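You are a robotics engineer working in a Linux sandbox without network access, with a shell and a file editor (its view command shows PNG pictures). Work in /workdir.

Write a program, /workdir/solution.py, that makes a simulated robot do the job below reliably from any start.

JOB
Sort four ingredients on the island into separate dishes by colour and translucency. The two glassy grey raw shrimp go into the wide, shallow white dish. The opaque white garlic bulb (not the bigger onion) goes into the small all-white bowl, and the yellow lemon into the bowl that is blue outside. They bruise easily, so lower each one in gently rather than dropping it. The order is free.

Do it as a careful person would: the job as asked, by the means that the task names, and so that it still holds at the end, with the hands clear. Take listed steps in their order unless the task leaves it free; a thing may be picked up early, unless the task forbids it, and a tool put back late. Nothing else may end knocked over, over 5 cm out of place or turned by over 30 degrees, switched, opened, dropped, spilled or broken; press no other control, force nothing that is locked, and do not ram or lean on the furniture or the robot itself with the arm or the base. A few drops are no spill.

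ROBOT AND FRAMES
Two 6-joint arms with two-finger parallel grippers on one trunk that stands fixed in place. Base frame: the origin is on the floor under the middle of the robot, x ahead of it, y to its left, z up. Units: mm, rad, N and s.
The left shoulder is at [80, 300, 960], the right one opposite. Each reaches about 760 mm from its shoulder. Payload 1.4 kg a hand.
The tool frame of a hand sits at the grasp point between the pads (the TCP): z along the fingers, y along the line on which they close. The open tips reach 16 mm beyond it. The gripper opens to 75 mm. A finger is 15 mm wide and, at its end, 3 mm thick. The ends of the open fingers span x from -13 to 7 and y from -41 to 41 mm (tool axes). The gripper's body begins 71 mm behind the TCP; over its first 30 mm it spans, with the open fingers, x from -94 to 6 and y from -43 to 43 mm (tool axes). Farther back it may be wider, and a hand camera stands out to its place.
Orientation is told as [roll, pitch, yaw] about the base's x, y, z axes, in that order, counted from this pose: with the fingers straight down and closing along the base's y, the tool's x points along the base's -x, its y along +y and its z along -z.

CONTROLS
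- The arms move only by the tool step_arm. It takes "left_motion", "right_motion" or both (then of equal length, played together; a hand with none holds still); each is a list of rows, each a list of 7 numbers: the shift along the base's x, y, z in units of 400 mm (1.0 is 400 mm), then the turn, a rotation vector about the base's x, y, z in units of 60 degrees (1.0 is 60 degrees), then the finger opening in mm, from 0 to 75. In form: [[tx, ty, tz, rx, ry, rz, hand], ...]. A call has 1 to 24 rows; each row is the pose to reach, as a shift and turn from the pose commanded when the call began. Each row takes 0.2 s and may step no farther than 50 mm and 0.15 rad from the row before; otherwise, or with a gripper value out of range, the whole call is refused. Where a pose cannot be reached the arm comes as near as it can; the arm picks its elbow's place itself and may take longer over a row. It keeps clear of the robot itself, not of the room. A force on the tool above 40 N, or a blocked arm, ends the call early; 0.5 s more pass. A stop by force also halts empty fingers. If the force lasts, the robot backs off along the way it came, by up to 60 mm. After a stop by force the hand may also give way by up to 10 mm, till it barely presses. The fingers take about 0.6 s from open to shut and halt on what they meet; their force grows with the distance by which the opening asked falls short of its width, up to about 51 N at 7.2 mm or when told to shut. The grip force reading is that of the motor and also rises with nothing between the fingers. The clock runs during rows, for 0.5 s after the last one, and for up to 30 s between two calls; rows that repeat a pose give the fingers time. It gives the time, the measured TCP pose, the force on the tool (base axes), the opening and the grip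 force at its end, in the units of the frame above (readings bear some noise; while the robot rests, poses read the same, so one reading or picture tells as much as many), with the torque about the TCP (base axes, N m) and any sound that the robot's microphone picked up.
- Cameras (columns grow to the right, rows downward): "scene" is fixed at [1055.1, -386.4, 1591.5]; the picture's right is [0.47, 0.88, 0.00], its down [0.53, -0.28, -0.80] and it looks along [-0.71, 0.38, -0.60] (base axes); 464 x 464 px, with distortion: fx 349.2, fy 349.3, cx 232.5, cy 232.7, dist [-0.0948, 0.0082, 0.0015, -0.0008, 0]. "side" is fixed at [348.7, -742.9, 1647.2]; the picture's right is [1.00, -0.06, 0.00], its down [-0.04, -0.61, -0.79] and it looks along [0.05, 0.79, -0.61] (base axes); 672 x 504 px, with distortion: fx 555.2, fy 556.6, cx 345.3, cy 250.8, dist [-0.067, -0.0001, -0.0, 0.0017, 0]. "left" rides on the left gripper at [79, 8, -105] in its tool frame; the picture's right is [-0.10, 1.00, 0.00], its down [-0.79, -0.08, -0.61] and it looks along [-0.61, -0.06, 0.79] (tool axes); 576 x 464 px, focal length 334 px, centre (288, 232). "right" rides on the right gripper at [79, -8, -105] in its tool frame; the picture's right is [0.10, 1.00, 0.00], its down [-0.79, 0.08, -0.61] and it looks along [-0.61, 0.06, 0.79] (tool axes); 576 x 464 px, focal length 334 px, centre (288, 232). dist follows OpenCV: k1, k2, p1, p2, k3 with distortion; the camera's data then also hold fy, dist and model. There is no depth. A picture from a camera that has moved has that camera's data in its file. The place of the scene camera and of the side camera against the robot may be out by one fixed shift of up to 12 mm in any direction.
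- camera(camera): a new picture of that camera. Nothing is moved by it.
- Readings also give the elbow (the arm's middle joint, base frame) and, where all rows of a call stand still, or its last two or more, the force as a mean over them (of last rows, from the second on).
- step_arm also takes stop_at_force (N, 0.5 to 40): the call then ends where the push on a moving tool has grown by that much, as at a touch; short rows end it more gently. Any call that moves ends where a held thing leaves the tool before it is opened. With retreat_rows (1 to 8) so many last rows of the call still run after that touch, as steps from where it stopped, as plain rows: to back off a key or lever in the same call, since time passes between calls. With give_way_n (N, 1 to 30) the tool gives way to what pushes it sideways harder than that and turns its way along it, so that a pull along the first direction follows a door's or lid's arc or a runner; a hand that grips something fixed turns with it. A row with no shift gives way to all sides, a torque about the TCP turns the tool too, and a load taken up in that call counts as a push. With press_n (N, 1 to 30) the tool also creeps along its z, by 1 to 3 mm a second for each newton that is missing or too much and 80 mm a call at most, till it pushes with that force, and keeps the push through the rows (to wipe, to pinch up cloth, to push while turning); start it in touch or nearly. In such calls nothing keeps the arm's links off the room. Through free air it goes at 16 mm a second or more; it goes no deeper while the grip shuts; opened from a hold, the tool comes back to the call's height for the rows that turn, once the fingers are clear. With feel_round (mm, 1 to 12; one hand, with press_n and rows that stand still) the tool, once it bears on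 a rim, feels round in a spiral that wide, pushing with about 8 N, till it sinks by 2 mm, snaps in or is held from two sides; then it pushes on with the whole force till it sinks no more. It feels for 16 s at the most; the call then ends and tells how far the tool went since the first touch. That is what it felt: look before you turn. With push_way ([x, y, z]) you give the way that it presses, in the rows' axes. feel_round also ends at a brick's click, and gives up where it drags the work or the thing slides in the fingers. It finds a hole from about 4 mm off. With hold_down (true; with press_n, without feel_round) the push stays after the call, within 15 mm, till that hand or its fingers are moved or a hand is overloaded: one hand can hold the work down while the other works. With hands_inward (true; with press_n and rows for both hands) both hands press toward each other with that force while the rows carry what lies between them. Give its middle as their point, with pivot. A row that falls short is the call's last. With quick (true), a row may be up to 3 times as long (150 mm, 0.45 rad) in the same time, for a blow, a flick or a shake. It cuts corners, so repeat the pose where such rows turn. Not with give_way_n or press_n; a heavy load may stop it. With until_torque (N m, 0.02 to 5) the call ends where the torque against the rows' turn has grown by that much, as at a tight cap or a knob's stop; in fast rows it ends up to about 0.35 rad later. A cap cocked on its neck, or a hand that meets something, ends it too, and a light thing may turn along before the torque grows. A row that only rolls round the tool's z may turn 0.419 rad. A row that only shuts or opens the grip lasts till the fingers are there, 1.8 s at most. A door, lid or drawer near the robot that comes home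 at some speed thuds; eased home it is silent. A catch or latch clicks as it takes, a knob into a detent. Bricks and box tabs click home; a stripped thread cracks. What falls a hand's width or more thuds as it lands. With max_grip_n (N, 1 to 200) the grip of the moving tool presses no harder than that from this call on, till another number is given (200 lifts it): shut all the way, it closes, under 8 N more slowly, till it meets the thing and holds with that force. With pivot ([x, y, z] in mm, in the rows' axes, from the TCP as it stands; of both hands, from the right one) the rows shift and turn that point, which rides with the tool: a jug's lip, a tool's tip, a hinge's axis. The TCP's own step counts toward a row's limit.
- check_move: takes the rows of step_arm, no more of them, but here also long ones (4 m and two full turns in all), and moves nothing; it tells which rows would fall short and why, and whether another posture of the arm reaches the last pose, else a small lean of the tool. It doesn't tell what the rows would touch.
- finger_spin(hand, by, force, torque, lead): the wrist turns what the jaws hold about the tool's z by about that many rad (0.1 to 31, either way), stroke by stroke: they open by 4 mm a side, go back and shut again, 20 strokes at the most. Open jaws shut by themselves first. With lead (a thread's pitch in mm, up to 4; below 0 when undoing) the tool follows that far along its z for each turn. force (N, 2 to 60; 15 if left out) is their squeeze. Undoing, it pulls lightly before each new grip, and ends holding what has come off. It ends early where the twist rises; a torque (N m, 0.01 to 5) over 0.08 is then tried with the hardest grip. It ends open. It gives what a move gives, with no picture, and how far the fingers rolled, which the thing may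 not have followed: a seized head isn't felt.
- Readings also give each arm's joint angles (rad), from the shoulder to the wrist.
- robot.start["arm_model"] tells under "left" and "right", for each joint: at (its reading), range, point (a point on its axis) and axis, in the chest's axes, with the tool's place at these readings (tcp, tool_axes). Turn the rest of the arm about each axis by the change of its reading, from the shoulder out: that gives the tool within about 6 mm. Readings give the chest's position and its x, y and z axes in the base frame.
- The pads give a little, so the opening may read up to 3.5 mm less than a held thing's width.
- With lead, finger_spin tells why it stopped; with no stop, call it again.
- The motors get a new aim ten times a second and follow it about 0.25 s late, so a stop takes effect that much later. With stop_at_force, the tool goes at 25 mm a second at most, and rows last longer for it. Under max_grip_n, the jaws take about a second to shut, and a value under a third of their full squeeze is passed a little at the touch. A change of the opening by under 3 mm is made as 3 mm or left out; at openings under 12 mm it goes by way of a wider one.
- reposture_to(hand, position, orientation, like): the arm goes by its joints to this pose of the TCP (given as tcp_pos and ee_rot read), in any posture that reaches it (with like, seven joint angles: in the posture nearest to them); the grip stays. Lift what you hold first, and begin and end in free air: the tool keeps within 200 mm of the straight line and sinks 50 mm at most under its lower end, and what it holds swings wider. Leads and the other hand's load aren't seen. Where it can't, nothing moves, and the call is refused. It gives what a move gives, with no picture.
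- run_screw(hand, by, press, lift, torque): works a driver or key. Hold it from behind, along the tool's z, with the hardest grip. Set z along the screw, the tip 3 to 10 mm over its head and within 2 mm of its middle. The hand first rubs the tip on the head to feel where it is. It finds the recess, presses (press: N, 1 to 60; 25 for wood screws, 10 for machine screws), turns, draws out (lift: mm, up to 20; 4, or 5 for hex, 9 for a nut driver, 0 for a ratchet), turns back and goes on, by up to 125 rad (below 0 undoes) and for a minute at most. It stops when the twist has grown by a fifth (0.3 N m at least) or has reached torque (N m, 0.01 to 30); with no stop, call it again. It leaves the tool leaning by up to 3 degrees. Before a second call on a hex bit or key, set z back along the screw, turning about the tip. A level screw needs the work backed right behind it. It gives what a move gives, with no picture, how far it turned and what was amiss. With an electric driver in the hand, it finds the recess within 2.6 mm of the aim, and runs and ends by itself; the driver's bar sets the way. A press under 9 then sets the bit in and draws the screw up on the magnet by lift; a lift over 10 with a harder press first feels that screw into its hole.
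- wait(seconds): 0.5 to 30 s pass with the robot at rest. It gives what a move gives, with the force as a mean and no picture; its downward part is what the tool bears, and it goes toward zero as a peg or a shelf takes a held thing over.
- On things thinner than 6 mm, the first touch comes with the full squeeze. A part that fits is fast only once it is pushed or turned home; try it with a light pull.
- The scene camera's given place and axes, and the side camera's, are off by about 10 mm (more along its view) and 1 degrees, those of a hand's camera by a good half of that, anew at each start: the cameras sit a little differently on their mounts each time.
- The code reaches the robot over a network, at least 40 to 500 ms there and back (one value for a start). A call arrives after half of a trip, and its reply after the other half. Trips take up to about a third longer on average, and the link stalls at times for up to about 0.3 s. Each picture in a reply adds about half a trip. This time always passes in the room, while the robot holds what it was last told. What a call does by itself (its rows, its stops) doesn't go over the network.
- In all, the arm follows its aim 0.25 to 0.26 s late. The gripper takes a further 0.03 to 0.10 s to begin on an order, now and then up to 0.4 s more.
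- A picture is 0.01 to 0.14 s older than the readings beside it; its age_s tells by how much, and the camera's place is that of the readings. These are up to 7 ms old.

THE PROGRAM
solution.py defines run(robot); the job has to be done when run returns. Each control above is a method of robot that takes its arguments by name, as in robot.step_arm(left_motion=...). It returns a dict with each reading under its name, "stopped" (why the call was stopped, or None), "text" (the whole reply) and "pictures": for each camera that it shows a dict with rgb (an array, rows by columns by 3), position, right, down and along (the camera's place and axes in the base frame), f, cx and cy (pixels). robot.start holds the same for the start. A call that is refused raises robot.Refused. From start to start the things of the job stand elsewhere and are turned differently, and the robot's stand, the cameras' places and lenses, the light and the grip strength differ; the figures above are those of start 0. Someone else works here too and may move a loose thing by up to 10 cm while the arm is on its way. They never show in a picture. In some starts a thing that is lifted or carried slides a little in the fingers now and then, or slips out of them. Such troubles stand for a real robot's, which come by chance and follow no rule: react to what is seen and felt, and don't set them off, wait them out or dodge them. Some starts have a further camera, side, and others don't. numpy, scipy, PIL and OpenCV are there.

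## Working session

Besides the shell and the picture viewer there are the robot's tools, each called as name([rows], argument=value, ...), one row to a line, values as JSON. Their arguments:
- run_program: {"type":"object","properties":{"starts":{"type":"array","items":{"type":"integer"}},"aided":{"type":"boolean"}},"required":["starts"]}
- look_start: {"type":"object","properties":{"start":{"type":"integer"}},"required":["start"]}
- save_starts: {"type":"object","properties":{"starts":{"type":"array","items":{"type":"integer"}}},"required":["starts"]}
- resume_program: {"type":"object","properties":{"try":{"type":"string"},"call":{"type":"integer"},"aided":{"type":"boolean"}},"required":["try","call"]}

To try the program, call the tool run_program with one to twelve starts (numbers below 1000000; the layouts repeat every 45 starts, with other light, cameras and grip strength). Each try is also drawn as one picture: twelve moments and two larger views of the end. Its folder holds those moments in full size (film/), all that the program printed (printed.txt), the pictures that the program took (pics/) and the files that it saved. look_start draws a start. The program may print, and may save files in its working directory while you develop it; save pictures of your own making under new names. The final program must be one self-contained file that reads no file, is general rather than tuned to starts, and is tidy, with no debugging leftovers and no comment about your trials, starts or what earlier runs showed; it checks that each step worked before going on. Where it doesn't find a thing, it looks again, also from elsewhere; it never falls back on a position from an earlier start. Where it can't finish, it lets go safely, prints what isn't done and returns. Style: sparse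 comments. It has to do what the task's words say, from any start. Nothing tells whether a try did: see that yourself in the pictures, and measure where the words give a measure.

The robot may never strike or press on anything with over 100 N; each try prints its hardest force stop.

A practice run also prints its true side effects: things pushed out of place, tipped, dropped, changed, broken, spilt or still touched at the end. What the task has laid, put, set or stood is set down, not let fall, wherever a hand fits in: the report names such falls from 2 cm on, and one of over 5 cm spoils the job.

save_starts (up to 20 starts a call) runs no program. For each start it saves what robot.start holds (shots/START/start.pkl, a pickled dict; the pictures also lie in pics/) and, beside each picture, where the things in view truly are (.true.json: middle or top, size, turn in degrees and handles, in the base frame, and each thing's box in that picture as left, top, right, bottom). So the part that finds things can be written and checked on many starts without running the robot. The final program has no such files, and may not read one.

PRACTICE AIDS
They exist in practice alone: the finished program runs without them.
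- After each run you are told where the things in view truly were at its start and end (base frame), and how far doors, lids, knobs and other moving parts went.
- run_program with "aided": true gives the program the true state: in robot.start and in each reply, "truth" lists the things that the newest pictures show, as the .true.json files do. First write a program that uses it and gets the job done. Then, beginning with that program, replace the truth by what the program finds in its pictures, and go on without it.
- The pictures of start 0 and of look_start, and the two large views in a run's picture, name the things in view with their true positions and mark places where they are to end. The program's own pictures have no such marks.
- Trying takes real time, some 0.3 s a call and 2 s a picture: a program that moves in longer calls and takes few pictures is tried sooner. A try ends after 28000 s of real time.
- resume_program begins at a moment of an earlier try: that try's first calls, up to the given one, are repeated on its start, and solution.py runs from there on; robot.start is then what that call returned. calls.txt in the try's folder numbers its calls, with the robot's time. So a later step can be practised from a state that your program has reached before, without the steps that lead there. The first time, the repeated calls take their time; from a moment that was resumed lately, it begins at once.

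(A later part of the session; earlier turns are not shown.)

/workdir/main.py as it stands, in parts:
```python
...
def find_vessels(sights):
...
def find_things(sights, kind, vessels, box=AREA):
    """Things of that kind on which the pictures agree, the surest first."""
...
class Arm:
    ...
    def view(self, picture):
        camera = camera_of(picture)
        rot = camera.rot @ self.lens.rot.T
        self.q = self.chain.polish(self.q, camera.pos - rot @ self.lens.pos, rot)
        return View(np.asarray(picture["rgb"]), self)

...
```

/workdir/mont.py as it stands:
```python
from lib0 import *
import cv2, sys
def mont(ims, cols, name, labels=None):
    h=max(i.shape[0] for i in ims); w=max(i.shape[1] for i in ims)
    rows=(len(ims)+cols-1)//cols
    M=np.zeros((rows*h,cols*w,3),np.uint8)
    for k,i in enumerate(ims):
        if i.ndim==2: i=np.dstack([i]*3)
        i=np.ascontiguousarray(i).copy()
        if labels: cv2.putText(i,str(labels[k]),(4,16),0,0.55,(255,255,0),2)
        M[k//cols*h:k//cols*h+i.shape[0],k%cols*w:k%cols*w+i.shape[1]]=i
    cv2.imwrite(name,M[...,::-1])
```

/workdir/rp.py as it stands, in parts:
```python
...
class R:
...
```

```bash
cd /workdir && cat src/p5_job.py
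```

```text
# ---------------------------------------------------------------- the job

# Poses of the left hand from which the counter is searched: x, y, z, yaw, pitch. The right hand mirrors them.
SURVEY = np.array([(280, 320, 1080, 20, 20), (265, 440, 1085, 25, 20), (280, 220, 1080, -5, 20),
                   (290, 120, 1080, -15, 20), (380, 120, 1100, -15, 24), (380, 230, 1100, 0, 22),
                   (380, 340, 1110, 25, 24), (480, 300, 1100, 10, 30), (480, 160, 1100, -15, 30)], float)
# How each further search differs from the first.
SURVEY_CHANGES = ((0, 0, 0, 0, 0), (0, 0, 20, 10, 0), (0, 0, 80, 25, 10), (40, 0, 50, 5, 20), (-40, 0, 50, 15, 0))
# Further looks at one place: the hand's swivel, and how far short of the place it aims.
VANTAGES = ((0.0, 30.0), (0.5, 90.0), (-0.5, -40.0))
PARKED = (260.0, 340.0, 1080.0, 0.0, 22.0)
HOVER, OVERLOOK = 1040.0, 1110.0
MOST_TRIES = 6


class Sorter:
    def __init__(self, robot):
        self.robot, self.atlas = robot, Atlas()
        self.arms = [Arm(robot.start, hand, self.atlas) for hand in HANDS]
        self.vessels, self.jars, self.loose, self.placed = {}, [], [], []
        self.failures = dict.fromkeys(RECIPES, 0)

    # ---- moving

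    def drive(self, routes, step=30.0, **options):
        """Takes each arm through its postures; returns why that ended early, if it did."""
        paths = {}
        for arm, stops in routes.items():
            stops = [arm.sent] + [np.clip(stop, arm.chain.low, arm.chain.high) for stop in stops]
            path = np.vstack([arm.sent] + [arm.path(a, b, step) for a, b in zip(stops, stops[1:])])
            paths[arm] = np.vstack([path[1:-1], path[-2] + np.outer((0.65, 0.9, 1), path[-1] - path[-2])])
        count = max(len(path) for path in paths.values())
        for first in range(0, count, 24):
            rows = np.arange(first, min(first + 24, count))
            parts = {arm: path[np.minimum(rows, len(path) - 1)] for arm, path in paths.items()}
            motions = {arm.hand + "_motion": arm.rows(part) for arm, part in parts.items()}
            try:
                reply = self.robot.step_arm(**motions, **options)
            except self.robot.Refused as refusal:
                return f"a move was refused: {refusal}"
            trouble = reply["stopped"] or next((key for key in reply if "out of reach" in key), None)
            for arm in self.arms:
                arm.read(reply)
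            for arm, part in parts.items():
                arm.sent = arm.q if trouble else part[-1]
                log('  drive', arm.hand[0], len(part), arm.pose[0].round(1), 'miss', (arm.pose[0] - arm.forward(part[-1])[0]).round(1), 'F', reply[arm.hand + '_ft_force'], 'gap', arm.gap, reply[arm.hand + '_grasp_force'], trouble or '')  #DBG
            if trouble:
                return trouble
        return None

    def move(self, arm, stops, step=30.0, **options):
        trouble = self.drive({arm: stops}, step, **options)
        if trouble:
            raise Setback(trouble)
        if arm.held is not None and not arm.holds_load():
            raise Setback(f"the {arm.held.kind} slipped out")

    def travel(self, arm, goal):
        if goal is None:
            raise Setback("a pose is out of reach")
        self.move(arm, plan_route(arm, goal, self.obstacles()), 30.0 if arm.held is None else 20.0)

    def creep(self, arm, goal, within):
        """Closes the last millimetres by the readings, since the soft joints stop short or overshoot."""
        for _ in range(5):
            miss = arm.pose[0] - arm.forward(goal)[0]
            resting = miss[2] > 0 and arm.pose[0][2] - arm.forward(arm.sent)[0][2] > 9
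            if resting or (np.linalg.norm(miss[:2]) < within + 0.5 and -2 * within < miss[2] < within):
                break
            self.move(arm, [goal + np.clip(arm.sent - goal + 0.6 * (goal - arm.q), -0.06, 0.06)])
        log('  crept', (arm.pose[0] - arm.forward(goal)[0]).round(1))  #DBG

    def descend(self, arm, target):
        way = np.linalg.norm(arm.forward(target.before)[0] - target.pos)
        self.move(arm, [target.q + (target.before - target.q) * share for share in (0.8, 4 / way)], 6.0)
        self.creep(arm, target.q, 1.2)

    def set_fingers(self, arm, opening, **options):
        arm.opening = min(opening, 75.0)
        self.move(arm, [arm.sent], **options)

    def posture_for(self, arm, x, y, z, yaw, pitch):
        side = HANDS[arm.hand]
        goal = arm.reach(np.array([x, side * y, z]), attitude(side * np.radians(yaw), np.radians(pitch)))
        return arm.q if goal is None else goal

    def rise(self, arm, height):
        """Backs the hand out upward from wherever it is."""
        tcp, rot = arm.pose
        if tcp[2] < height - 5:
            clear = tcp + 25 * (way_out(rot) if tcp[2] > COUNTER else UP)
            stops = [arm.reach(clear, rot), arm.reach(at_height(clear[:2], height), rot)]
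            self.drive({arm: [stop for stop in stops if stop is not None] or [arm.q]}, 20.0)

    def park(self, arm):
        goal = self.posture_for(arm, *PARKED)
        for _ in range(2):
            if np.linalg.norm(arm.pose[0] - arm.forward(goal)[0]) > 30:
                if self.drive({arm: plan_route(arm, goal, self.obstacles())}):
                    self.rise(arm, arm.pose[0][2] + 50)

    def face(self, arm, point, height, pitch, swivel=0.0, short=0.0):
        """Moves to where the camera shows the point; tells whether there is such a pose."""
        bearing = arm.bearing(point)
        goal = arm.aim(point - np.r_[short * heading(bearing), 0], height, attitude(bearing + swivel, pitch))
        if goal is None or arm.forward(goal)[0][0] < 170:
            return False
        self.travel(arm, goal)
        return True

    # ---- looking

    def obstacles(self, skip=None):
        return [*self.vessels.values(), *(t for t in self.jars + self.loose + self.placed if t is not skip)]

    def missing(self, kind):
        return RECIPES[kind].count - sum(thing.kind == kind for thing in self.placed)

    def at_home(self, thing):
        vessel = self.vessels.get(RECIPES[thing.kind].vessel)
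        return vessel is not None and vessel.holds(thing.pos)

    def shoot(self, arm):
        view = arm.view(self.robot.camera(camera=arm.hand)["pictures"][arm.hand])
        self.atlas.add(view)
        return view

    def look(self, arm):
        return arm.sight(self.shoot(arm))

    def sweep(self, change):
        """Pictures of the whole counter; the first ones also calibrate the arms."""
        first = not self.atlas.views
        views = {arm: [] for arm in self.arms}
        for pose in SURVEY + change:
            self.drive({arm: [self.posture_for(arm, *pose)] for arm in self.arms})
            for arm in self.arms:
                views[arm].append(self.shoot(arm))
        self.drive({arm: [self.posture_for(arm, *PARKED)] for arm in self.arms})
        if first:
            self.atlas.relink()
            for arm in self.arms:
                arm.calibrate_tips(views[arm])
        return [arm.sight(view) for arm in self.arms for view in views[arm]]

    def survey(self, change):
        sights = self.sweep(change)
        self.vessels.update(find_vessels(sights))
        vessels = list(self.vessels.values())
        self.jars = [lid for lid in find_things(sights, "jar lid", vessels) if lid.score > 0.72]
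        self.loose = []
        for kind in RECIPES:
            if self.missing(kind):
                found = find_things(sights, kind, vessels)
                log(kind, [(t.pos[:2].round().tolist(), round(t.score, 2)) for t in found])  #DBG
                found = [thing for thing in found if self.is_new(thing)]
                for thing in found[:self.missing(kind)]:
                    self.enter(thing)
        log('vessels', {k: (v.xy.round(1).tolist(), round(v.score, 2)) for k, v in self.vessels.items()}, 'jars', [j.pos[:2].round().tolist() for j in self.jars])  #DBG

    def is_new(self, seen, skip=None):
        known = (thing for thing in self.loose + self.placed if thing is not skip)
        return all(np.linalg.norm((seen.pos - thing.pos)[:2]) > 24 for thing in known)

    def enter(self, thing):
        (self.placed if self.at_home(thing) else self.loose).append(thing)

    def forget(self, thing):
        self.loose = [other for other in self.loose if other is not thing]

    def spot(self, sight, thing, reach):
        """The thing as the picture shows it, at or near its last place."""
        box = thing.pos[:2] + np.array([[-reach], [reach]])
        found = [seen for seen in find_things([sight], thing.kind, list(self.vessels.values()), box)
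                 if seen.score > 0.68 and self.is_new(seen, thing)]
        log('  spot', thing.kind, [((t.pos - thing.pos).round(1).tolist(), round(np.degrees(wrapped(t.yaw - thing.yaw))), int(t.rot[2, 2]), round(t.score, 2)) for t in found])  #DBG
        return max(found, key=lambda seen: seen.score - np.linalg.norm(seen.pos - thing.pos) / 800, default=None)

    def search(self, arm, thing, reach):
        """Looks for the thing from above its last place, and from both sides."""
        self.rise(arm, HOVER)
        for swivel, short in VANTAGES:
            if self.face(arm, thing.pos, OVERLOOK, 0.4, swivel, short):
                seen = self.spot(self.look(arm), thing, reach)
                if seen is not None:
                    return seen
        return None

    def follow(self, arm, thing):
        """Updates the places of the thing and its neighbours from a new picture."""
        sight = self.look(arm)
        for other in self.loose:
            if other is not thing and np.linalg.norm(other.pos - thing.pos) < 200 and other.kind != thing.kind:
                seen = self.spot(sight, other, 110.0)
                if seen is not None:
                    other.pos, other.rot = seen.pos, seen.rot
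        seen = self.spot(sight, thing, 130.0) or self.search(arm, thing, 150.0)
        if seen is None:
            self.forget(thing)
            raise Setback(f"the {thing.kind} is not where it was")
        thing.pos, thing.rot = seen.pos, seen.rot

    def look_past_load(self, arm):
        """A picture with the held thing masked out, and whether that has slid down in the fingers."""
        sight = self.look(arm)
        tcp, rot = arm.pose_in(sight)
        down = rot[:, 1] * rot[2, 1] - UP
        slide = measure_slide(sight, arm.load_at(tcp, rot), down)
        log('  slide', slide)  #DBG
        if slide > 4:
            log('NOTE slide', arm.held.kind, slide)  #DBG
            arm.held.pos = arm.held.pos + (slide - 2) * down @ rot
        sight.free = sight.free & ~grow(fill_hull(sight, arm.load_at(tcp, rot).skin()), 12)
        return sight, slide > 4

    def locate_vessel(self, arm, vessel):
        """Finds the dish anew with the load in hand; returns how far it is from its last place."""
        others = [other for other in self.vessels.values() if other is not vessel]
        for (swivel, short), height in zip(((0.0, 0.0), *VANTAGES), (75, 130, 130, 130)):
            if not self.face(arm, at_height(vessel.xy, vessel.top), vessel.top + height, 0.5, swivel, short):
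                continue
            sight, _ = self.look_past_load(arm)
            for rim in find_rims([sight], vessel.kind, vessel.xy + np.array([[-130.0], [130.0]]), 0.4):
                if all(rim.apart_from(other) for other in others):
                    shift = rim.xy - vessel.xy
                    log('  rim', shift.round(1), round(rim.score, 2))  #DBG
                    for thing in self.placed:
                        if vessel.holds(thing.pos):
                            thing.pos = thing.pos + np.r_[shift, 0]
                    vessel.xy = rim.xy
                    return np.linalg.norm(shift)
            log('NOTE rim not found', swivel, height)  #DBG
        raise Setback("a dish is not where it was")

    # ---- handling

    def vessel_for(self, thing):
        return self.vessels[RECIPES[thing.kind].vessel]

    def grip_for(self, arm, thing, earlier=None):
        grip = plan_grip(arm, thing, self.vessel_for(thing), self.obstacles(thing), earlier)
        log('  grip', grip and (grip.pos.round(1), np.degrees(Rotation.from_matrix(grip.rot @ DOWN).as_euler('xyz')).round(), round(grip.cost, 1)))  #DBG
        return grip

    def choose_arm(self, thing):
        """The handier of the arms that can take the thing and reach its dish, and its grip."""
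        vessel = self.vessel_for(thing)
        beyond = {arm: arm.distance(vessel.xy) - vessel.radius for arm in self.arms}
        for arm in sorted(self.arms, key=lambda arm: max(arm.distance(thing.pos) + 50, beyond[arm])):
            grip = self.grip_for(arm, thing) if beyond[arm] < 670 else None
            if grip is not None:
                return arm, grip
        return None, None

    def close_in(self, arm, thing, grip):
        """Brings the hand to just before the grip, looking anew until the thing lies as planned."""
        self.travel(arm, arm.aim(thing.pos, HOVER, grip.rot))
        for _ in range(6):
            self.follow(arm, thing)
            grip = self.grip_for(arm, thing, grip)
            if grip is None:
                raise Setback(f"there is no room to grip the {thing.kind}")
            (tcp, rot), aim = arm.pose, arm.forward(grip.before)[0]
            if np.linalg.norm(tcp - aim) < 10 and np.linalg.norm(turn_vector(rot @ grip.rot.T)) < 0.2:
                return grip
            arm.opening = RECIPES[thing.kind].opening
            self.travel(arm, grip.before)
            self.creep(arm, grip.before, 3.5)
        raise Setback(f"the {thing.kind} does not stay in place")

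    def pick(self, arm, thing, grip):
        recipe = RECIPES[thing.kind]
        self.descend(arm, grip)
        self.set_fingers(arm, 0.0, max_grip_n=recipe.force * (1.3 if self.failures[thing.kind] > 1 else 1))
        if not recipe.widths[0] < arm.gap < recipe.widths[1]:
            raise Setback(f"the fingers missed the {thing.kind}")
        tcp, rot = arm.pose
        centring = ((grip.spot - tcp) @ rot[:, 1]) * rot[:, 1]
        arm.held = Thing(thing.kind, (thing.pos - centring - tcp) @ rot, rot.T @ thing.rot)
        self.forget(thing)
        self.move(arm, [grip.before], 8.0)

    def hover_over_vessel(self, arm, grip):
        """Carries the load to above its place in the dish, checking that neither has shifted."""
        vessel = self.vessel_for(arm.held)
        self.locate_vessel(arm, vessel)
        confirmed = False
        for _ in range(5):
            release = plan_release(arm, vessel, self.obstacles(), np.arccos(-grip.rot[2, 2]))
            if release is None:
                raise Setback(f"the {RECIPES[arm.held.kind].vessel} is out of reach")
            log('  release', release.pos.round(1), (release.spot - np.r_[vessel.xy, COUNTER]).round(1), np.degrees(Rotation.from_matrix(release.rot @ DOWN).as_euler('xyz')).round(), round(release.cost, 1))  #DBG
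            self.travel(arm, release.before)
            self.creep(arm, release.before, 3.5)
            sight, slid = self.look_past_load(arm)
            if not (confirmed or rim_in_place(sight, vessel)):
                log('NOTE rim not in place')  #DBG
                confirmed = self.locate_vessel(arm, vessel) < 12
            elif not slid:
                return release
        raise Setback(f"the {arm.held.kind} could not be brought over its dish")

    def set_down(self, arm, target):
        """Lowers the load, lets go and backs off; returns where it was left."""
        self.descend(arm, target)
        thing, opening = arm.load_at(*arm.pose), arm.release_opening()
        arm.held = None
        self.drive_open(arm, opening, target.before)
        return thing

    def drive_open(self, arm, opening, *stops):
        arm.opening = min(opening, 75.0)
        self.drive({arm: [arm.sent]})
        if stops:
            self.drive({arm: stops}, 10.0)

    def carry(self, arm, grip):
        """Sets the load down in its dish, or else where it was taken from; returns where it was left."""
        for _ in range(2):
            try:
                return self.set_down(arm, self.hover_over_vessel(arm, grip))
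            except Setback as setback:
                log('SETBACK carry', setback)  #DBG
                if not arm.holds_load():
                    raise
                self.rise(arm, HOVER)
        self.travel(arm, grip.before)
        return self.set_down(arm, grip)

    def let_go(self, arm):
        """Frees the hand after a setback; a thing that it still holds is lowered first."""
        if arm.holds_load():
            tcp, rot = arm.pose
            skin = arm.load_at(tcp, rot).skin()
            drop = min(point[2] - support(point[:2], self.vessels.values()) for point in skin)
            low = arm.reach(tcp - drop * UP, rot)
            self.drive({arm: [arm.q if low is None else low]}, 5.0, stop_at_force=15.0)
        arm.held = None
        self.drive_open(arm, arm.gap + 15)
        self.rise(arm, HOVER)

    def sort(self, thing):
        """One try at getting the thing into its dish, and a look at where it ended."""
        arm, grip = self.choose_arm(thing)
        log('==', thing.kind, arm and arm.hand, thing.pos.round())  #DBG
        if arm is None:
            return
        for other in self.arms:
            if other is not arm:
                self.park(other)
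        try:
            grip = self.close_in(arm, thing, grip)
            self.pick(arm, thing, grip)
            left = self.carry(arm, grip)
        except Setback as setback:
            log('SETBACK', setback)  #DBG
            left = None if arm.held is None else arm.load_at(*arm.pose)
            self.let_go(arm)
        arm.opening = 75.0
        if left is not None:
            left.pos[2] = support(left.pos[:2], self.vessels.values()) + SHAPES[left.kind].rise
            try:
                seen = self.search(arm, left, 200.0)
            except Setback:
                seen = None
            if seen is not None:
                self.enter(seen)
            log('NOTE left unseen' if seen is None else '  left', left.kind, seen and self.at_home(seen))  #DBG

    def next_thing(self):
        ready = [thing for thing in self.loose
                 if RECIPES[thing.kind].vessel in self.vessels and self.failures[thing.kind] < MOST_TRIES]
        return min(ready, key=lambda thing: self.failures[thing.kind], default=None)

    def work(self):
        for arm in self.arms:
            self.rise(arm, 1020.0)
        for change in SURVEY_CHANGES:
            for arm in self.arms:
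                self.park(arm)
            self.survey(change)
            while (thing := self.next_thing()) is not None:
                missing = self.missing(thing.kind)
                self.sort(thing)
                if self.missing(thing.kind) == missing:
                    self.failures[thing.kind] += 1
                    self.loose.sort(key=lambda other: other is thing)
            if not any(self.missing(kind) and self.failures[kind] < MOST_TRIES for kind in RECIPES):
                break
        for arm in self.arms:
            self.park(arm)


def run(robot):
    sorter = Sorter(robot)
    robot.sorter = sorter  #DBG
    sorter.work()
    for kind, recipe in RECIPES.items():
        if sorter.missing(kind):
            print(f"Not done: {sorter.missing(kind)} {kind} not seen in the {recipe.vessel}.")
```

```bash
cd /workdir && cat rp.py t_mem.py pv.py; ls runs | tail -30
```

```text
"""Rebuild the views of a run from its log."""
import sys,pickle,glob,numpy as np,cv2
import main as M
np.set_printoptions(suppress=True,linewidth=200)
class R:
    def __init__(s,name):
        s.dir=sorted(glob.glob('runs/*_start'+str(name)))[-1] if not str(name).startswith('runs') else name
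        s.L=L=pickle.load(open(s.dir+'/log.pkl','rb'))
        class Rob: start=L['start']
        s.S=S=M.Sorter(Rob)
        S.atlas.unknowns=L['unknowns'][:38]
        s.arms={a.hand:a for a in S.arms}
        for a in S.arms: a.lens,a.tip_shift=L['tips'][a.hand]
        s.views={}; s.truth={}; s.q={}; k=0
        for i,(n,kw,r) in enumerate(L['calls']):
            if n=='camera':
                a=s.arms[kw['camera']]
                v=a.view(r['pictures'][a.hand]); v.camera=L['cams'][k][1]; v.matched=L['cams'][k][2]; k+=1
                s.views[i+1]=v
            else:
                for a in S.arms: a.read(r)
            s.q[i+1]={a.hand:a.q for a in S.arms}
            if 'truth' in r: s.truth[i+1]=r['truth']
    def view(s,i):
        v=s.views[i]
        if not hasattr(v,'cues'): s.S.prepare(s.arms[v.hand],v)
        return v
    def vessels(s):
        return M.find_vessels([s.view(i) for i in sorted(s.views)[:18]])
import sys,pickle,resource,time,numpy as np,main as M
L=pickle.load(open(sys.argv[1]+'/log.pkl','rb'))
print('base',resource.getrusage(0).ru_maxrss/1e3)
class Rob:
    start=L['start']; i=0; Refused=RuntimeError; t=time.process_time()
    def nxt(s,n):
        c=L['calls'][s.i]; s.i+=1; assert c[0]==n,(s.i,n)
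        dt=time.process_time()-s.t
        if dt>1.0: print(s.i,n,round(dt,1),resource.getrusage(0).ru_maxrss/1e3)
        s.t=time.process_time()
        return c[2]
    def step_arm(s,**k): return s.nxt('step_arm')
    def camera(s,**k): return s.nxt('camera')
M.run(Rob())
print('peak',resource.getrusage(0).ru_maxrss/1e3,time.process_time())
import sys,pickle,glob
from mont import *
d=sorted(glob.glob('runs/*_start'+sys.argv[1]))[-1] if not sys.argv[1].startswith('runs') else sys.argv[1]
L=pickle.load(open(d+'/log.pkl','rb'))
C=[(i+1,list(r['pictures'].values())[0]['rgb']) for i,(n,k,r) in enumerate(L['calls']) if n=='camera']
if len(sys.argv)>2 and '-' in sys.argv[2]:
    a,b=map(int,sys.argv[2].split('-')); C=[c for c in C if a<=c[0]<=b]
elif len(sys.argv)>2: C=[c for c in C if c[0] in map(int,sys.argv[2].split(','))]
sc=1 if len(C)<=6 else 0.7 if len(C)<=12 else 0.55
mont([cv2.resize(c[1],None,fx=sc,fy=sc,interpolation=cv2.INTER_AREA) for c in C],3 if len(C)<=6 else 4 if len(C)<=12 else 5,'view/a.png',[c[0] for c in C])
006_start14
006_start17
006_start22
006_start3
006_start35
006_start37
006_start41
006_start5
006_start56
006_start6
007_start17
008_start17
009_start14
009_start22
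009_start3
009_start37
009_start41
009_start5
010_start46
010_start47
010_start49
010_start52
010_start53
010_start54
010_start55
010_start57
010_start58
010_start60
010_start61
010_start63
```

```bash
cd /workdir && sed -i 's/        if not hasattr(v,.cues.): s.S.prepare(s.arms\[v.hand\],v)/        pass/; s/^        return v$/        return s.arms[v.hand].sight(v)/' rp.py && python3 -m pyflakes main.py final.py 2>&1 | head; python3 -c "
import rp,main as M,time
r=rp.R(49); t=time.time()
sights=[r.view(i) for i in sorted(r.views)[:18]]
v=M.find_vessels(sights); print(v,time.time()-t)
for k in M.SHAPES: print(k,[(x.pos.round(),round(x.score,2)) for x in M.find_things(sights,k,list(v.values()))],time.time()-t)
"; cmp solution.py dev_solution.py
```

```text
python3.13: No module named pyflakes
{'white bowl': Vessel(kind='bowl', xy=array([ 645.55556552, -107.27763615]), score=0.8895389811015435), 'blue bowl': Vessel(kind='bowl', xy=array([713.46608001, 458.99554824]), score=0.7857668334821027), 'dish': Vessel(kind='dish', xy=array([502.40187008, 193.25932418]), score=0.7856109883544478)} 2.0336508750915527
shrimp [(array([461., 424., 916.]), np.float64(0.9)), (array([478.,   8., 916.]), np.float64(0.9))] 9.622496366500854
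garlic [(array([ 356., -237.,  931.]), np.float64(0.92))] 10.719924926757812
lemon [(array([369., 519., 938.]), np.float64(0.92))] 11.449148416519165
jar lid [(array([ 486., -286., 1004.]), np.float64(0.95)), (array([ 457., -356., 1004.]), np.float64(0.94))] 11.91649866104126
```

run_program(starts=[64,65], aided=true)

```text
start 64: the program ran to its end; ended at 376 s after 240 calls; force stops 0; side effects: none; picture: runs/011_start64/film.png
truly, at the start (base frame, mm): garlic bulb middle [501.0, -350.0, 936.0], turned 43.0 degrees; cereal bowl middle [637.0, -186.0, 944.0], turned -110.0 degrees; lemon middle [426.0, 466.0, 938.0], turned 112.0 degrees; cereal bowl middle [703.0, 313.0, 944.0], turned -72.0 degrees; peeled shrimp middle [498.0, -168.0, 916.0], turned -84.0 degrees; shrimp dish middle [520.0, 50.0, 932.0], turned 180.0 degrees; peeled shrimp middle [464.0, 241.0, 916.0], turned -177.0 degrees; paprika jar middle [510.0, -500.0, 960.0], turned 90.0 degrees; lid middle [510.0, -500.0, 1004.0], turned 90.0 degrees; oregano jar middle [540.0, -430.0, 960.0], turned 90.0 degrees; salt shaker middle [530.0, -570.0, 954.0], turned 90.0 degrees; lid middle [540.0, -430.0, 1004.0], turned 90.0 degrees; pepper mill middle [480.0, -650.0, 1000.0], turned 90.0 degrees; hot sauce bottle middle [500.0, -750.0, 1001.0], turned 90.0 degrees; lid middle [500.0, -750.0, 1087.0], turned 90.0 degrees
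truly, at the end (base frame, mm): garlic bulb middle [651.0, -179.0, 946.0], turned 97.0 degrees; cereal bowl middle [637.0, -186.0, 944.0], turned -110.0 degrees; lemon middle [722.0, 309.0, 949.0], turned 12.0 degrees; cereal bowl middle [703.0, 313.0, 944.0], turned -72.0 degrees; peeled shrimp middle [585.0, -190.0, 914.0], turned -104.0 degrees; shrimp dish middle [520.0, 50.0, 932.0], turned 180.0 degrees; peeled shrimp middle [503.0, 86.0, 921.0], turned 172.0 degrees; lid middle [540.0, -430.0, 1004.0], turned 90.0 degrees; lid middle [510.0, -500.0, 1004.0], turned 90.0 degrees; oregano jar middle [540.0, -430.0, 960.0], turned 90.0 degrees; paprika jar middle [510.0, -500.0, 960.0], turned 90.0 degrees; salt shaker middle [530.0, -570.0, 954.0], turned 90.0 degrees; pepper mill middle [480.0, -650.0, 1000.0], turned 90.0 degrees
truly, parts that move: kitchen timer's dial turns from 0 (shut) to 355 (open) degrees: 0 at the start, 0 to 0 on the way, 0 at the end; heat dial turns from 0 (shut) to 180 (open) degrees: 0 at the start, 0 to 0 on the way, 0 at the end
93 SETBACK carry stopped in row 5 (right hand): the held thing left the tool; the commanded pose is now the measured one
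93 SETBACK stopped in row 5 (right hand): the held thing left the tool; the commanded pose is now the measured one
100 NOTE left unseen shrimp None
Not done: 1 shrimp not seen in the dish.

start 65: the program ran to its end; ended at 216 s after 123 calls; force stops 0; side effects: none; picture: runs/011_start65/film.png
truly, at the start (base frame, mm): garlic bulb middle [402.0, -485.0, 936.0], turned 51.0 degrees; cereal bowl middle [599.0, -350.0, 944.0], turned 52.0 degrees; lemon middle [406.0, 274.0, 938.0], turned 56.0 degrees; cereal bowl middle [679.0, 151.0, 944.0], turned -154.0 degrees; peeled shrimp middle [371.0, -313.0, 916.0], turned 42.0 degrees; shrimp dish middle [535.0, -93.0, 932.0], turned 1.0 degrees; peeled shrimp middle [478.0, 180.0, 916.0], turned -48.0 degrees; lid middle [490.0, -580.0, 1004.0], turned 90.0 degrees; oregano jar middle [490.0, -580.0, 960.0], turned 90.0 degrees; lid middle [460.0, -650.0, 1004.0], turned 90.0 degrees; paprika jar middle [460.0, -650.0, 960.0], turned 90.0 degrees; salt shaker middle [480.0, -720.0, 954.0], turned 90.0 degrees; bamboo chopping board middle [621.0, 472.0, 915.0], turned 93.0 degrees; pepper mill middle [430.0, -800.0, 1000.0], turned 90.0 degrees
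truly, at the end (base frame, mm): garlic bulb middle [605.0, -350.0, 944.0], turned 77.0 degrees; cereal bowl middle [599.0, -350.0, 944.0], turned 52.0 degrees; lemon middle [698.0, 149.0, 949.0], turned -7.0 degrees; cereal bowl middle [679.0, 151.0, 944.0], turned -154.0 degrees; peeled shrimp middle [519.0, -133.0, 921.0], turned 75.0 degrees; shrimp dish middle [535.0, -93.0, 932.0], turned 1.0 degrees; peeled shrimp middle [522.0, -64.0, 921.0], turned -39.0 degrees; lid middle [490.0, -580.0, 1004.0], turned 90.0 degrees; oregano jar middle [490.0, -580.0, 960.0], turned 90.0 degrees; lid middle [460.0, -650.0, 1004.0], turned 90.0 degrees; paprika jar middle [460.0, -650.0, 960.0], turned 90.0 degrees; bamboo chopping board middle [621.0, 472.0, 915.0], turned 93.0 degrees
truly, parts that move: kitchen timer's dial turns from 0 (shut) to 355 (open) degrees: 0 at the start, 0 to 0 on the way, 0 at the end; heat dial turns from 0 (shut) to 180 (open) degrees: 0 at the start, 0 to 0 on the way, 0 at the end
```

```bash
cd /workdir && sed -n '/== shrimp/,$p' runs/011_start64/log.txt | cut -c1-220 | head -150; python3 pv.py 64 75-104
```

```text
 80 136.9 == shrimp right [ 507. -168.  916.]
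 81 139.7   drive r 7 [ 466.1 -190.1 1045.1] miss [ 0.9 -1.   5.2] F [-0.2, -1.1, 1.2] gap 75.0 0.0 
 82 139.7   spot shrimp [([1.4, -2.0, 0.0], -1, 1, np.float64(0.91))]
 82 139.7   grip (array([ 508.2, -183.9,  928.4]), array([  0., -20.,  38.]), np.float64(7.9))
 83 142.2   drive r 5 [ 504.1 -185.3  966.1] miss [0.3 2.  6.2] F [-5.2, -0.2, -0.2] gap 54.0 0.0 
 84 143.4   drive r 3 [ 503.5 -186.1  960.2] miss [-0.1  2.4  4. ] F [2.0, 2.0, 1.8] gap 48.0 0.0 
 84 143.4   crept [-0.3  1.2  0.3]
 85 143.4   spot shrimp [([-0.4, -0.6, 0.0], 1, 1, np.float64(0.88))]
 85 143.4   grip (array([ 508. , -184.5,  928.4]), array([  0., -20.,  38.]), np.float64(8.1))
 86 146.3   drive r 7 [ 507.5 -184.5  938.3] miss [-0.2  0.5  5.9] F [-0.1, 0.3, 0.5] gap 48.0 0.0 
 87 147.5   drive r 3 [ 507.7 -184.4  932. ] miss [-0.2  0.6  5.6] F [-2.2, 0.2, 0.5] gap 48.0 0.1 
 88 148.7   drive r 3 [ 508.8 -184.1  931.8] miss [0.8 1.  7.5] F [-0.4, 0.1, 1.4] gap 48.0 0.0 
 89 149.9   drive r 3 [ 508.6 -183.7  929.9] miss [1.  1.7 7.7] F [-0.1, 1.4, 1.2] gap 48.0 0.1 
 90 151.2   drive r 3 [ 506.9 -184.4  926.9] miss [-0.3  1.5  5.5] F [0.4, 0.2, 1.5] gap 48.0 0.1 
 90 151.2   crept [-1.1  0.2 -1.5]
 91 154.2   drive r 3 [ 506.7 -183.9  926.7] miss [-0.5  2.   5.3] F [0.7, 0.3, 2.0] gap 18.6 2.5 
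 92 156.2   drive r 7 [ 501.7 -186.1  952. ] miss [-2.   1.8 -7.9] F [2.2, 1.3, -0.8] gap 18.6 2.5 
 93 158.7    TEXT stopped in row 5 (right hand): the held thing left the tool; the commanded pose is now the measured one []
 93 158.7   drive r 17 [ 504.9 -157.9  996. ] miss [   6.6 -191.9  -31. ] F [1.7, -0.6, 0.1] gap 0.0 9.6 stopped in row 5 (right hand): the held thing left the tool; the commanded pose is now the measured one
 93 158.7 SETBACK carry stopped in row 5 (right hand): the held thing left the tool; the commanded pose is now the measured one
 93 158.7 SETBACK stopped in row 5 (right hand): the held thing left the tool; the commanded pose is now the measured one
 94 160.1   drive r 3 [ 504.9 -157.8  996. ] miss [-0.   0.1 -0. ] F [0.6, -0.6, 0.6] gap 15.0 0.0 
 95 161.9   drive r 5 [ 500.8 -160.2 1033.7] miss [-0.1  0.3 -6.3] F [7.8, 2.1, 2.1] gap 15.0 0.1 
 96 163.3   drive r 4 [ 495.1 -162.2 1043.5] miss [-1.3  0.7  3.5] F [-1.3, -1.3, -2.0] gap 75.0 0.0 
 97 165.6   drive r 8 [ 364.7 -186.1 1108.5] miss [ 3.1  0.9 -1.5] F [2.6, -0.2, 1.0] gap 75.0 0.0 
 98 165.6   spot shrimp []
 99 168.4   drive r 7 [ 375.2 -119.4 1109.6] miss [-1.9 -1.8 -0.4] F [-4.4, -4.8, -7.3] gap 75.0 0.2 
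100 168.4   spot shrimp []
100 168.4 NOTE left unseen shrimp None
100 168.4   grip (array([464.8, 234.2, 928. ]), array([  0., -10., -23.]), np.float64(1.3))
100 168.4 == shrimp left [472. 241. 916.]
101 172.4   drive r 13 [ 262.7 -340.8 1080.7] miss [ 2.7 -0.8  0.7] F [3.6, 1.7, 3.8] gap 75.0 0.1 
102 175.1   drive l 10 [ 435.6  246.7 1041.6] miss [0.6 3.8 1.6] F [-3.4, 1.3, -2.6] gap 74.9 0.1 
103 175.1   spot shrimp [([1.8, -0.5, 0.0], 2, 1, np.float64(0.88))]
103 175.1   grip (array([466.9, 233.3, 928. ]), array([  0., -10., -21.]), np.float64(1.5))
104 177.8   drive l 5 [466.9 236.6 961.7] miss [2.6 2.3 1.9] F [4.8, 0.3, 1.9] gap 51.1 0.0 
104 177.8   crept [2.6 2.3 1.9]
105 177.8   spot shrimp [([0.0, 0.2, 0.0], 0, 1, np.float64(0.88))]
105 177.8   grip (array([466.9, 233.6, 928. ]), array([  0., -10., -21.]), np.float64(1.2))
106 181.2   drive l 8 [471.5 235.9 939.3] miss [4.7 2.2 7.4] F [0.2, 0.9, 1.1] gap 48.2 0.1 
107 182.4   drive l 3 [469.5 235.2 931.2] miss [5.7 2.9 6. ] F [0.1, 1.1, 1.8] gap 48.2 0.1 
108 183.6   drive l 3 [465.8 235.2 926.2] miss [3.5 3.8 2.9] F [2.8, 0.2, 2.1] gap 48.2 0.1 
109 184.8   drive l 3 [465.8 235.1 926.2] miss [2.9 4.7 1.9] F [0.1, 1.1, 1.8] gap 48.1 0.0 
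110 186.1   drive l 3 [466.3 233.8 926.3] miss [2.7 4.3 0.9] F [-1.8, 0.8, -1.5] gap 48.2 0.0 
110 186.1   crept [-0.6  0.2 -1.6]
111 189.3   drive l 3 [467.1 231.6 927.5] miss [3.5 2.  2.1] F [0.3, 0.5, -0.1] gap 16.2 5.0 
112 191.3   drive l 7 [466.2 234.3 954.7] miss [ 1.9 -0.3 -5.1] F [-1.6, 0.3, -2.0] gap 16.2 5.1 
113 195.0   drive l 15 [ 512.    54.6 1029.3] miss [1.1 3.5 2.3] F [-10.5, 6.4, -4.9] gap 16.2 5.4 
114 195.0   slide -1.0
114 195.0   rim [ 3.3 -2.5] 0.69
114 195.0   release [505.8  80.8 936.6] [-20.  40.  16.] [  0. -16. -28.] 3.0
115 197.6   drive l 5 [503.4  83.5 995.9] miss [3.  0.  5.4] F [-4.1, 1.0, -2.0] gap 16.2 5.0 
116 198.8   drive l 3 [502.1  83.8 992.2] miss [3.5 0.4 4.9] F [0.1, 0.0, 1.6] gap 16.2 5.0 
116 198.8   crept [1.6 0.4 1.7]
117 198.8   slide 0.0
118 202.4   drive l 11 [507.7  81.1 945.5] miss [2.1 0.4 5. ] F [-10.6, 4.7, -4.6] gap 16.2 4.3 
119 203.6   drive l 3 [508.   81.  940.7] miss [3.6 0.5 5.6] F [3.4, -3.0, 2.6] gap 16.2 4.6 
120 204.8   drive l 3 [506.6  81.1 933.6] miss [3.6 0.8 1.1] F [4.1, -2.3, 2.2] gap 16.2 4.9 
121 206.0   drive l 3 [506.3  81.2 933.6] miss [ 3.7  1.1 -0.7] F [2.2, -1.1, 0.8] gap 16.2 5.2 
122 207.2   drive l 3 [505.6  80.7 935.4] miss [ 3.2  1.1 -0.6] F [1.1, -0.8, 0.0] gap 16.2 5.1 
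122 207.2   crept [-0.3  0.1 -1.1]
123 208.7   drive l 3 [505.2  81.  932.8] miss [ 2.9  1.3 -3.2] F [1.6, -1.7, 0.3] gap 28.2 0.1 
124 210.9   drive l 8 [503.2  83.  984. ] miss [ 2.8 -0.3 -6.5] F [1.8, -1.3, 0.2] gap 28.2 0.0 
125 212.5   drive l 5 [ 501.6   85.3 1037.7] miss [ 2.5  0.3 -2.3] F [-0.3, -0.9, 0.5] gap 74.8 0.1 
126 214.8   drive l 8 [ 370.6  148.7 1109. ] miss [ 5.8  0.5 -1. ] F [1.8, -1.5, 0.4] gap 74.8 0.0 
127 214.8   spot shrimp [([-2.3, 0.1, 0.0], 1, 1, np.float64(0.89))]
127 214.8   left shrimp True
128 218.4   drive l 11 [ 266.1  341.  1082.9] miss [6.1 1.  2.9] F [2.7, -0.9, 3.7] gap 74.8 0.1 
129 220.5   drive l 7 [ 283.2  321.  1098.7] miss [ 3.2  1.  -1.3] F [-0.9, 0.4, -0.7] gap 74.8 0.0 
129 220.5   drive r 7 [ 279.5 -318.7 1098.1] miss [-0.5  1.3 -1.9] F [-1.5, -1.6, -2.5] gap 75.0 0.0 
132 223.7   drive l 7 [ 267.1  439.6 1104.8] miss [ 2.1 -0.4 -0.2] F [-0.3, -2.8, -1.5] gap 74.8 0.0 
132 223.7   drive r 7 [ 263.9 -438.1 1102.6] miss [-1.1  1.9 -2.4] F [-0.2, 3.0, -4.9] gap 75.0 0.1 
135 227.6   drive l 10 [ 284.8  219.8 1102.1] miss [ 4.8 -0.2  2.1] F [1.4, 1.4, 0.6] gap 74.8 0.1 
135 227.6   drive r 10 [ 281.2 -219.9 1099.8] miss [ 1.2  0.1 -0.2] F [3.3, -0.9, 5.0] gap 75.0 0.1 
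138 230.8   drive l 6 [ 290.7  122.3 1099.8] miss [ 0.7  2.3 -0.2] F [-2.0, 3.7, -6.1] gap 74.8 0.1 
138 230.8   drive r 6 [ 287.  -119.6 1097.8] miss [-3.   0.4 -2.2] F [-0.1, -2.2, -3.2] gap 75.0 0.1 
141 233.9   drive l 6 [ 380.5  120.2 1121.2] miss [0.5 0.2 1.2] F [-4.5, 2.8, -4.5] gap 74.8 0.1 
141 233.9   drive r 6 [ 376.9 -119.2 1119.3] miss [-3.1  0.8 -0.7] F [-3.2, -0.7, -4.8] gap 75.0 0.0 
144 236.9   drive l 6 [ 385.8  228.8 1120.3] miss [ 5.8 -1.2  0.3] F [1.3, -0.1, 1.2] gap 74.8 0.1 
144 236.9   drive r 6 [ 380.9 -229.9 1119.1] miss [ 0.9  0.1 -0.9] F [-1.0, 1.0, -1.5] gap 75.0 0.1 
147 239.9   drive l 6 [ 383.4  338.8 1127. ] miss [ 3.4 -1.2 -3. ] F [-0.5, -1.4, -2.8] gap 74.8 0.1 
147 239.9   drive r 6 [ 381.2 -337.2 1125. ] miss [ 1.2  2.8 -5. ] F [1.5, -0.1, 0.3] gap 75.0 0.0 
150 243.0   drive l 6 [ 482.   303.4 1123.4] miss [2.  3.4 3.4] F [2.8, 0.5, 3.5] gap 74.8 0.1 
150 243.0   drive r 6 [ 477.6 -300.4 1119.6] miss [-2.4 -0.4 -0.3] F [-5.9, -1.4, -4.7] gap 75.0 0.0 
153 246.2   drive l 7 [ 482.8  164.3 1123.7] miss [2.8 4.3 3.7] F [-1.9, 0.7, -2.0] gap 74.8 0.0 
153 246.2   drive r 7 [ 480.  -163.  1123.1] miss [ 0.  -3.   3.1] F [-2.9, -1.6, -3.2] gap 75.0 0.0 
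156 250.8   drive l 13 [ 264.3  341.6 1082.7] miss [4.3 1.6 2.7] F [0.5, -0.9, 1.1] gap 74.8 0.0 
156 250.8   drive r 13 [ 262.7 -339.9 1080.6] miss [2.7 0.1 0.6] F [2.4, 0.4, 2.7] gap 75.0 0.0 
156 250.8 shrimp [([504.0, 88.0], np.float64(0.8))]
156 250.8 vessels {'white bowl': ([647.2, -187.5], 0.86), 'dish': ([531.2, 47.9], 0.81), 'blue bowl': ([714.6, 311.6], 0.74)} jars [[519.0, -499.0], [549.0, -430.0]]
157 259.1   drive l 11 [ 282.8  320.8 1158.7] miss [ 2.8  0.8 -1.3] F [0.4, 1.3, -2.1] gap 74.8 0.1 
157 259.1   drive r 11 [ 280.2 -318.8 1156.6] miss [ 0.2  1.2 -3.4] F [0.1, -0.9, -3.7] gap 75.0 0.1 
160 262.6   drive l 7 [ 267.6  440.  1164.5] miss [ 2.6  0.  -0.5] F [-0.5, -1.4, -2.7] gap 74.8 0.1 
160 262.6   drive r 7 [ 263.5 -437.5 1162.2] miss [-1.5  2.5 -2.8] F [-1.4, 3.2, -5.3] gap 75.0 0.0 
163 266.6   drive l 10 [ 284.4  220.4 1162. ] miss [4.4 0.4 2. ] F [1.1, 1.3, 0.4] gap 74.8 0.2 
163 266.6   drive r 10 [ 279.8 -219.6 1160.6] miss [-0.2  0.4  0.6] F [1.0, -2.6, -2.7] gap 75.0 0.1 
166 270.5   drive l 6 [ 291.8  123.1 1159.1] miss [ 1.8  3.1 -0.9] F [-0.2, 2.3, -3.0] gap 74.8 0.1 
166 270.5   drive r 6 [ 287.8 -120.3 1157.4] miss [-2.2 -0.3 -2.6] F [-0.3, -2.8, -3.9] gap 75.0 0.0 
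169 273.8   drive l 6 [ 380.4  122.  1180.7] miss [0.4 2.  0.7] F [-1.9, -0.1, -1.9] gap 74.8 0.1 
169 273.8   drive r 6 [ 376.1 -120.1 1180.2] miss [-3.9 -0.1  0.2] F [-2.0, -1.6, -4.0] gap 75.0 0.1 
172 277.2   drive l 6 [ 384.4  228.9 1178.9] miss [ 4.4 -1.1 -1.1] F [-1.7, 0.2, -3.4] gap 74.8 0.0 
172 277.2   drive r 6 [ 382.  -227.2 1179.4] miss [ 2.   2.8 -0.6] F [1.5, 1.5, 2.3] gap 75.0 0.0 
175 280.5   drive l 6 [ 384.5  339.2 1190. ] miss [ 4.5 -0.8 -0. ] F [-2.0, -0.2, -3.0] gap 74.8 0.0 
175 280.5   drive r 6 [ 383.1 -337.7 1187. ] miss [ 3.1  2.3 -3. ] F [1.1, 0.6, -0.7] gap 75.0 0.1 
178 283.7   drive l 6 [ 480.6  304.5 1183.6] miss [0.3 4.5 3.4] F [0.3, 0.0, 0.8] gap 74.8 0.0 
178 283.7   drive r 6 [ 478.8 -299.8 1180.6] miss [-1.2  0.2  0.6] F [-1.7, -1.3, -0.5] gap 75.0 0.1 
181 287.0   drive l 7 [ 483.6  163.3 1181.9] miss [3.6 3.3 1.9] F [-0.1, 0.3, -0.4] gap 74.8 0.0 
181 287.0   drive r 7 [ 481.4 -163.  1180.6] miss [ 1.5 -3.   0.6] F [-2.4, -3.9, -4.6] gap 75.0 0.0 
184 291.8   drive l 13 [ 263.8  340.6 1081.3] miss [3.8 0.6 1.3] F [2.8, -0.8, 3.9] gap 74.8 0.0 
184 291.8   drive r 13 [ 261.8 -339.7 1081. ] miss [1.8 0.3 1. ] F [4.1, 2.4, 4.6] gap 75.0 0.0 
184 291.8 shrimp [([510.0, 85.0], np.float64(0.86))]
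184 291.8 vessels {'white bowl': ([647.1, -187.6], 0.87), 'dish': ([531.0, 47.5], 0.84), 'blue bowl': ([714.6, 311.6], 0.74)} jars [[519.0, -500.0], [547.0, -429.0]]
185 298.9   drive l 7 [ 320.   321.5 1127.2] miss [ 0.   1.5 -2.8] F [-2.0, 2.2, -2.9] gap 74.8 0.1 
185 298.9   drive r 7 [ 318.2 -319.7 1125.9] miss [-1.8  0.3 -4.1] F [-2.2, -0.8, -2.8] gap 75.0 0.1 
188 302.4   drive l 7 [ 306.   439.7 1132.6] miss [ 1.  -0.3 -2.4] F [-1.3, -2.4, -3.3] gap 74.8 0.0 
188 302.4   drive r 7 [ 303.4 -437.6 1130.3] miss [-1.6  2.4 -4.7] F [0.5, 2.4, -1.8] gap 75.0 0.0 
191 306.7   drive l 10 [ 326.   221.7 1130.7] miss [6.  1.7 0.7] F [1.4, 1.2, 0.2] gap 74.8 0.0 
191 306.7   drive r 10 [ 320.3 -220.5 1128.1] miss [ 0.3 -0.5 -1.9] F [0.8, -0.8, -0.2] gap 75.0 0.0 
194 309.7   drive l 6 [ 332.1  122.4 1129.7] miss [ 2.1  2.4 -0.3] F [-1.4, 3.0, -3.0] gap 74.8 0.0 
194 309.7   drive r 6 [ 329.4 -119.5 1129.2] miss [-0.6  0.5 -0.8] F [-2.5, -2.2, -4.7] gap 75.0 0.2 
197 313.0   drive l 6 [ 419.9  121.9 1150.9] miss [-0.1  1.9  0.9] F [-4.2, 1.7, -3.4] gap 74.8 0.0 
197 313.0   drive r 6 [ 416.1 -120.  1149.4] miss [-3.9 -0.  -0.6] F [-3.3, -2.2, -3.8] gap 75.0 0.1 
200 316.5   drive l 6 [ 426.4  228.5 1151. ] miss [ 6.4 -1.5  1. ] F [3.0, -2.4, 3.1] gap 74.8 0.1 
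200 316.5   drive r 6 [ 422.  -226.8 1149.7] miss [ 2.   3.2 -0.3] F [1.1, 1.4, 1.9] gap 75.0 0.1 
203 319.7   drive l 6 [ 424.6  339.8 1159.9] miss [ 4.6 -0.2 -0.1] F [0.1, -1.0, -0.1] gap 74.8 0.2 
203 319.7   drive r 6 [ 422.1 -336.9 1156.3] miss [ 2.1  3.1 -3.7] F [-0.9, 0.6, -1.9] gap 75.0 0.1 
206 322.9   drive l 6 [ 519.5  304.3 1151.4] miss [-0.5  4.3  1.4] F [-2.7, 0.9, -2.5] gap 74.8 0.0 
206 322.9   drive r 6 [ 516.2 -300.9 1149.6] miss [-3.8 -0.9 -0.4] F [-4.6, -1.3, -4.5] gap 75.0 0.1 
209 326.5   drive l 7 [ 522.6  163.3 1153.8] miss [2.6 3.3 3.8] F [-3.5, 1.5, -1.8] gap 74.8 0.0 
209 326.5   drive r 7 [ 519.1 -162.1 1151.8] miss [-0.9 -2.1  1.8] F [-1.0, -0.9, -1.2] gap 75.0 0.1 
212 331.8   drive l 14 [ 265.5  340.6 1082. ] miss [5.5 0.6 2. ] F [4.1, 1.1, 4.0] gap 74.8 0.0 
212 331.8   drive r 14 [ 261.3 -338.5 1081.2] miss [1.3 1.5 1.2] F [1.7, 1.2, 3.0] gap 75.0 0.0 
212 331.8 shrimp [([510.0, 85.0], np.float64(0.87))]
212 331.8 vessels {'white bowl': ([647.1, -187.2], 0.88), 'dish': ([530.9, 47.9], 0.8), 'blue bowl': ([714.6, 311.6], 0.74)} jars [[518.0, -499.0], [549.0, -430.0]]
213 339.8   drive l 8 [ 245.   321.3 1129.1] miss [ 5.   1.3 -0.9] F [-0.5, 1.6, -2.2] gap 74.8 0.0 
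213 339.8   drive r 8 [ 240.3 -319.7 1128.9] miss [ 0.3  0.3 -1.1] F [-0.6, -3.5, -4.3] gap 75.0 0.1 
216 343.8   drive l 7 [ 227.4  441.5 1134.9] miss [ 2.4  1.5 -0.1] F [0.3, 0.4, 2.1] gap 74.8 0.1 
216 343.8   drive r 7 [ 224.4 -437.6 1133.2] miss [-0.6  2.4 -1.8] F [0.2, 1.5, -2.9] gap 75.0 0.1 
219 348.4   drive l 10 [ 244.9  221.5 1130.5] miss [4.9 1.5 0.5] F [1.0, 3.0, -1.9] gap 74.8 0.1 
219 348.4   drive r 10 [ 240.  -219.5 1130.4] miss [0.  0.5 0.4] F [1.3, -2.1, 1.0] gap 75.0 0.1 
222 352.3   drive l 6 [ 251.3  123.7 1128.1] miss [ 1.3  3.7 -1.9] F [-1.3, 2.3, -3.3] gap 74.8 0.0 
222 352.3   drive r 6 [ 249.8 -119.7 1127.6] miss [-0.2  0.3 -2.4] F [-0.7, -3.8, -4.7] gap 75.0 0.1 
225 355.8   drive l 6 [ 339.8  121.5 1149.9] miss [-0.2  1.5 -0.1] F [-2.4, 1.2, -2.2] gap 74.8 0.1 
225 355.8   drive r 6 [ 336.7 -120.  1149. ] miss [-3.3 -0.  -1. ] F [-1.8, -1.1, -3.2] gap 75.0 0.0 
228 359.6   drive l 6 [ 346.   229.  1151.9] miss [ 6.  -1.   1.9] F [2.2, -1.9, 1.5] gap 74.8 0.1 
228 359.6   drive r 6 [ 341.5 -226.8 1150.8] miss [1.5 3.2 0.8] F [3.1, 3.8, 5.5] gap 75.0 0.2 
231 363.4   drive l 6 [ 343.8  341.  1161.2] miss [3.8 1.  1.2] F [1.2, -0.5, 3.3] gap 74.8 0.0 
231 363.4   drive r 6 [ 341.3 -337.7 1159.7] miss [ 1.3  2.3 -0.3] F [4.1, 2.5, 5.4] gap 75.0 0.0 
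234 366.8   drive l 6 [ 441.   303.2 1150.9] miss [1.  3.2 0.9] F [-6.3, 1.6, -5.1] gap 74.8 0.0 
234 366.8   drive r 6 [ 437.4 -300.4 1149.3] miss [-2.6 -0.4 -0.7] F [-7.2, -0.9, -7.6] gap 75.0 0.0 
```

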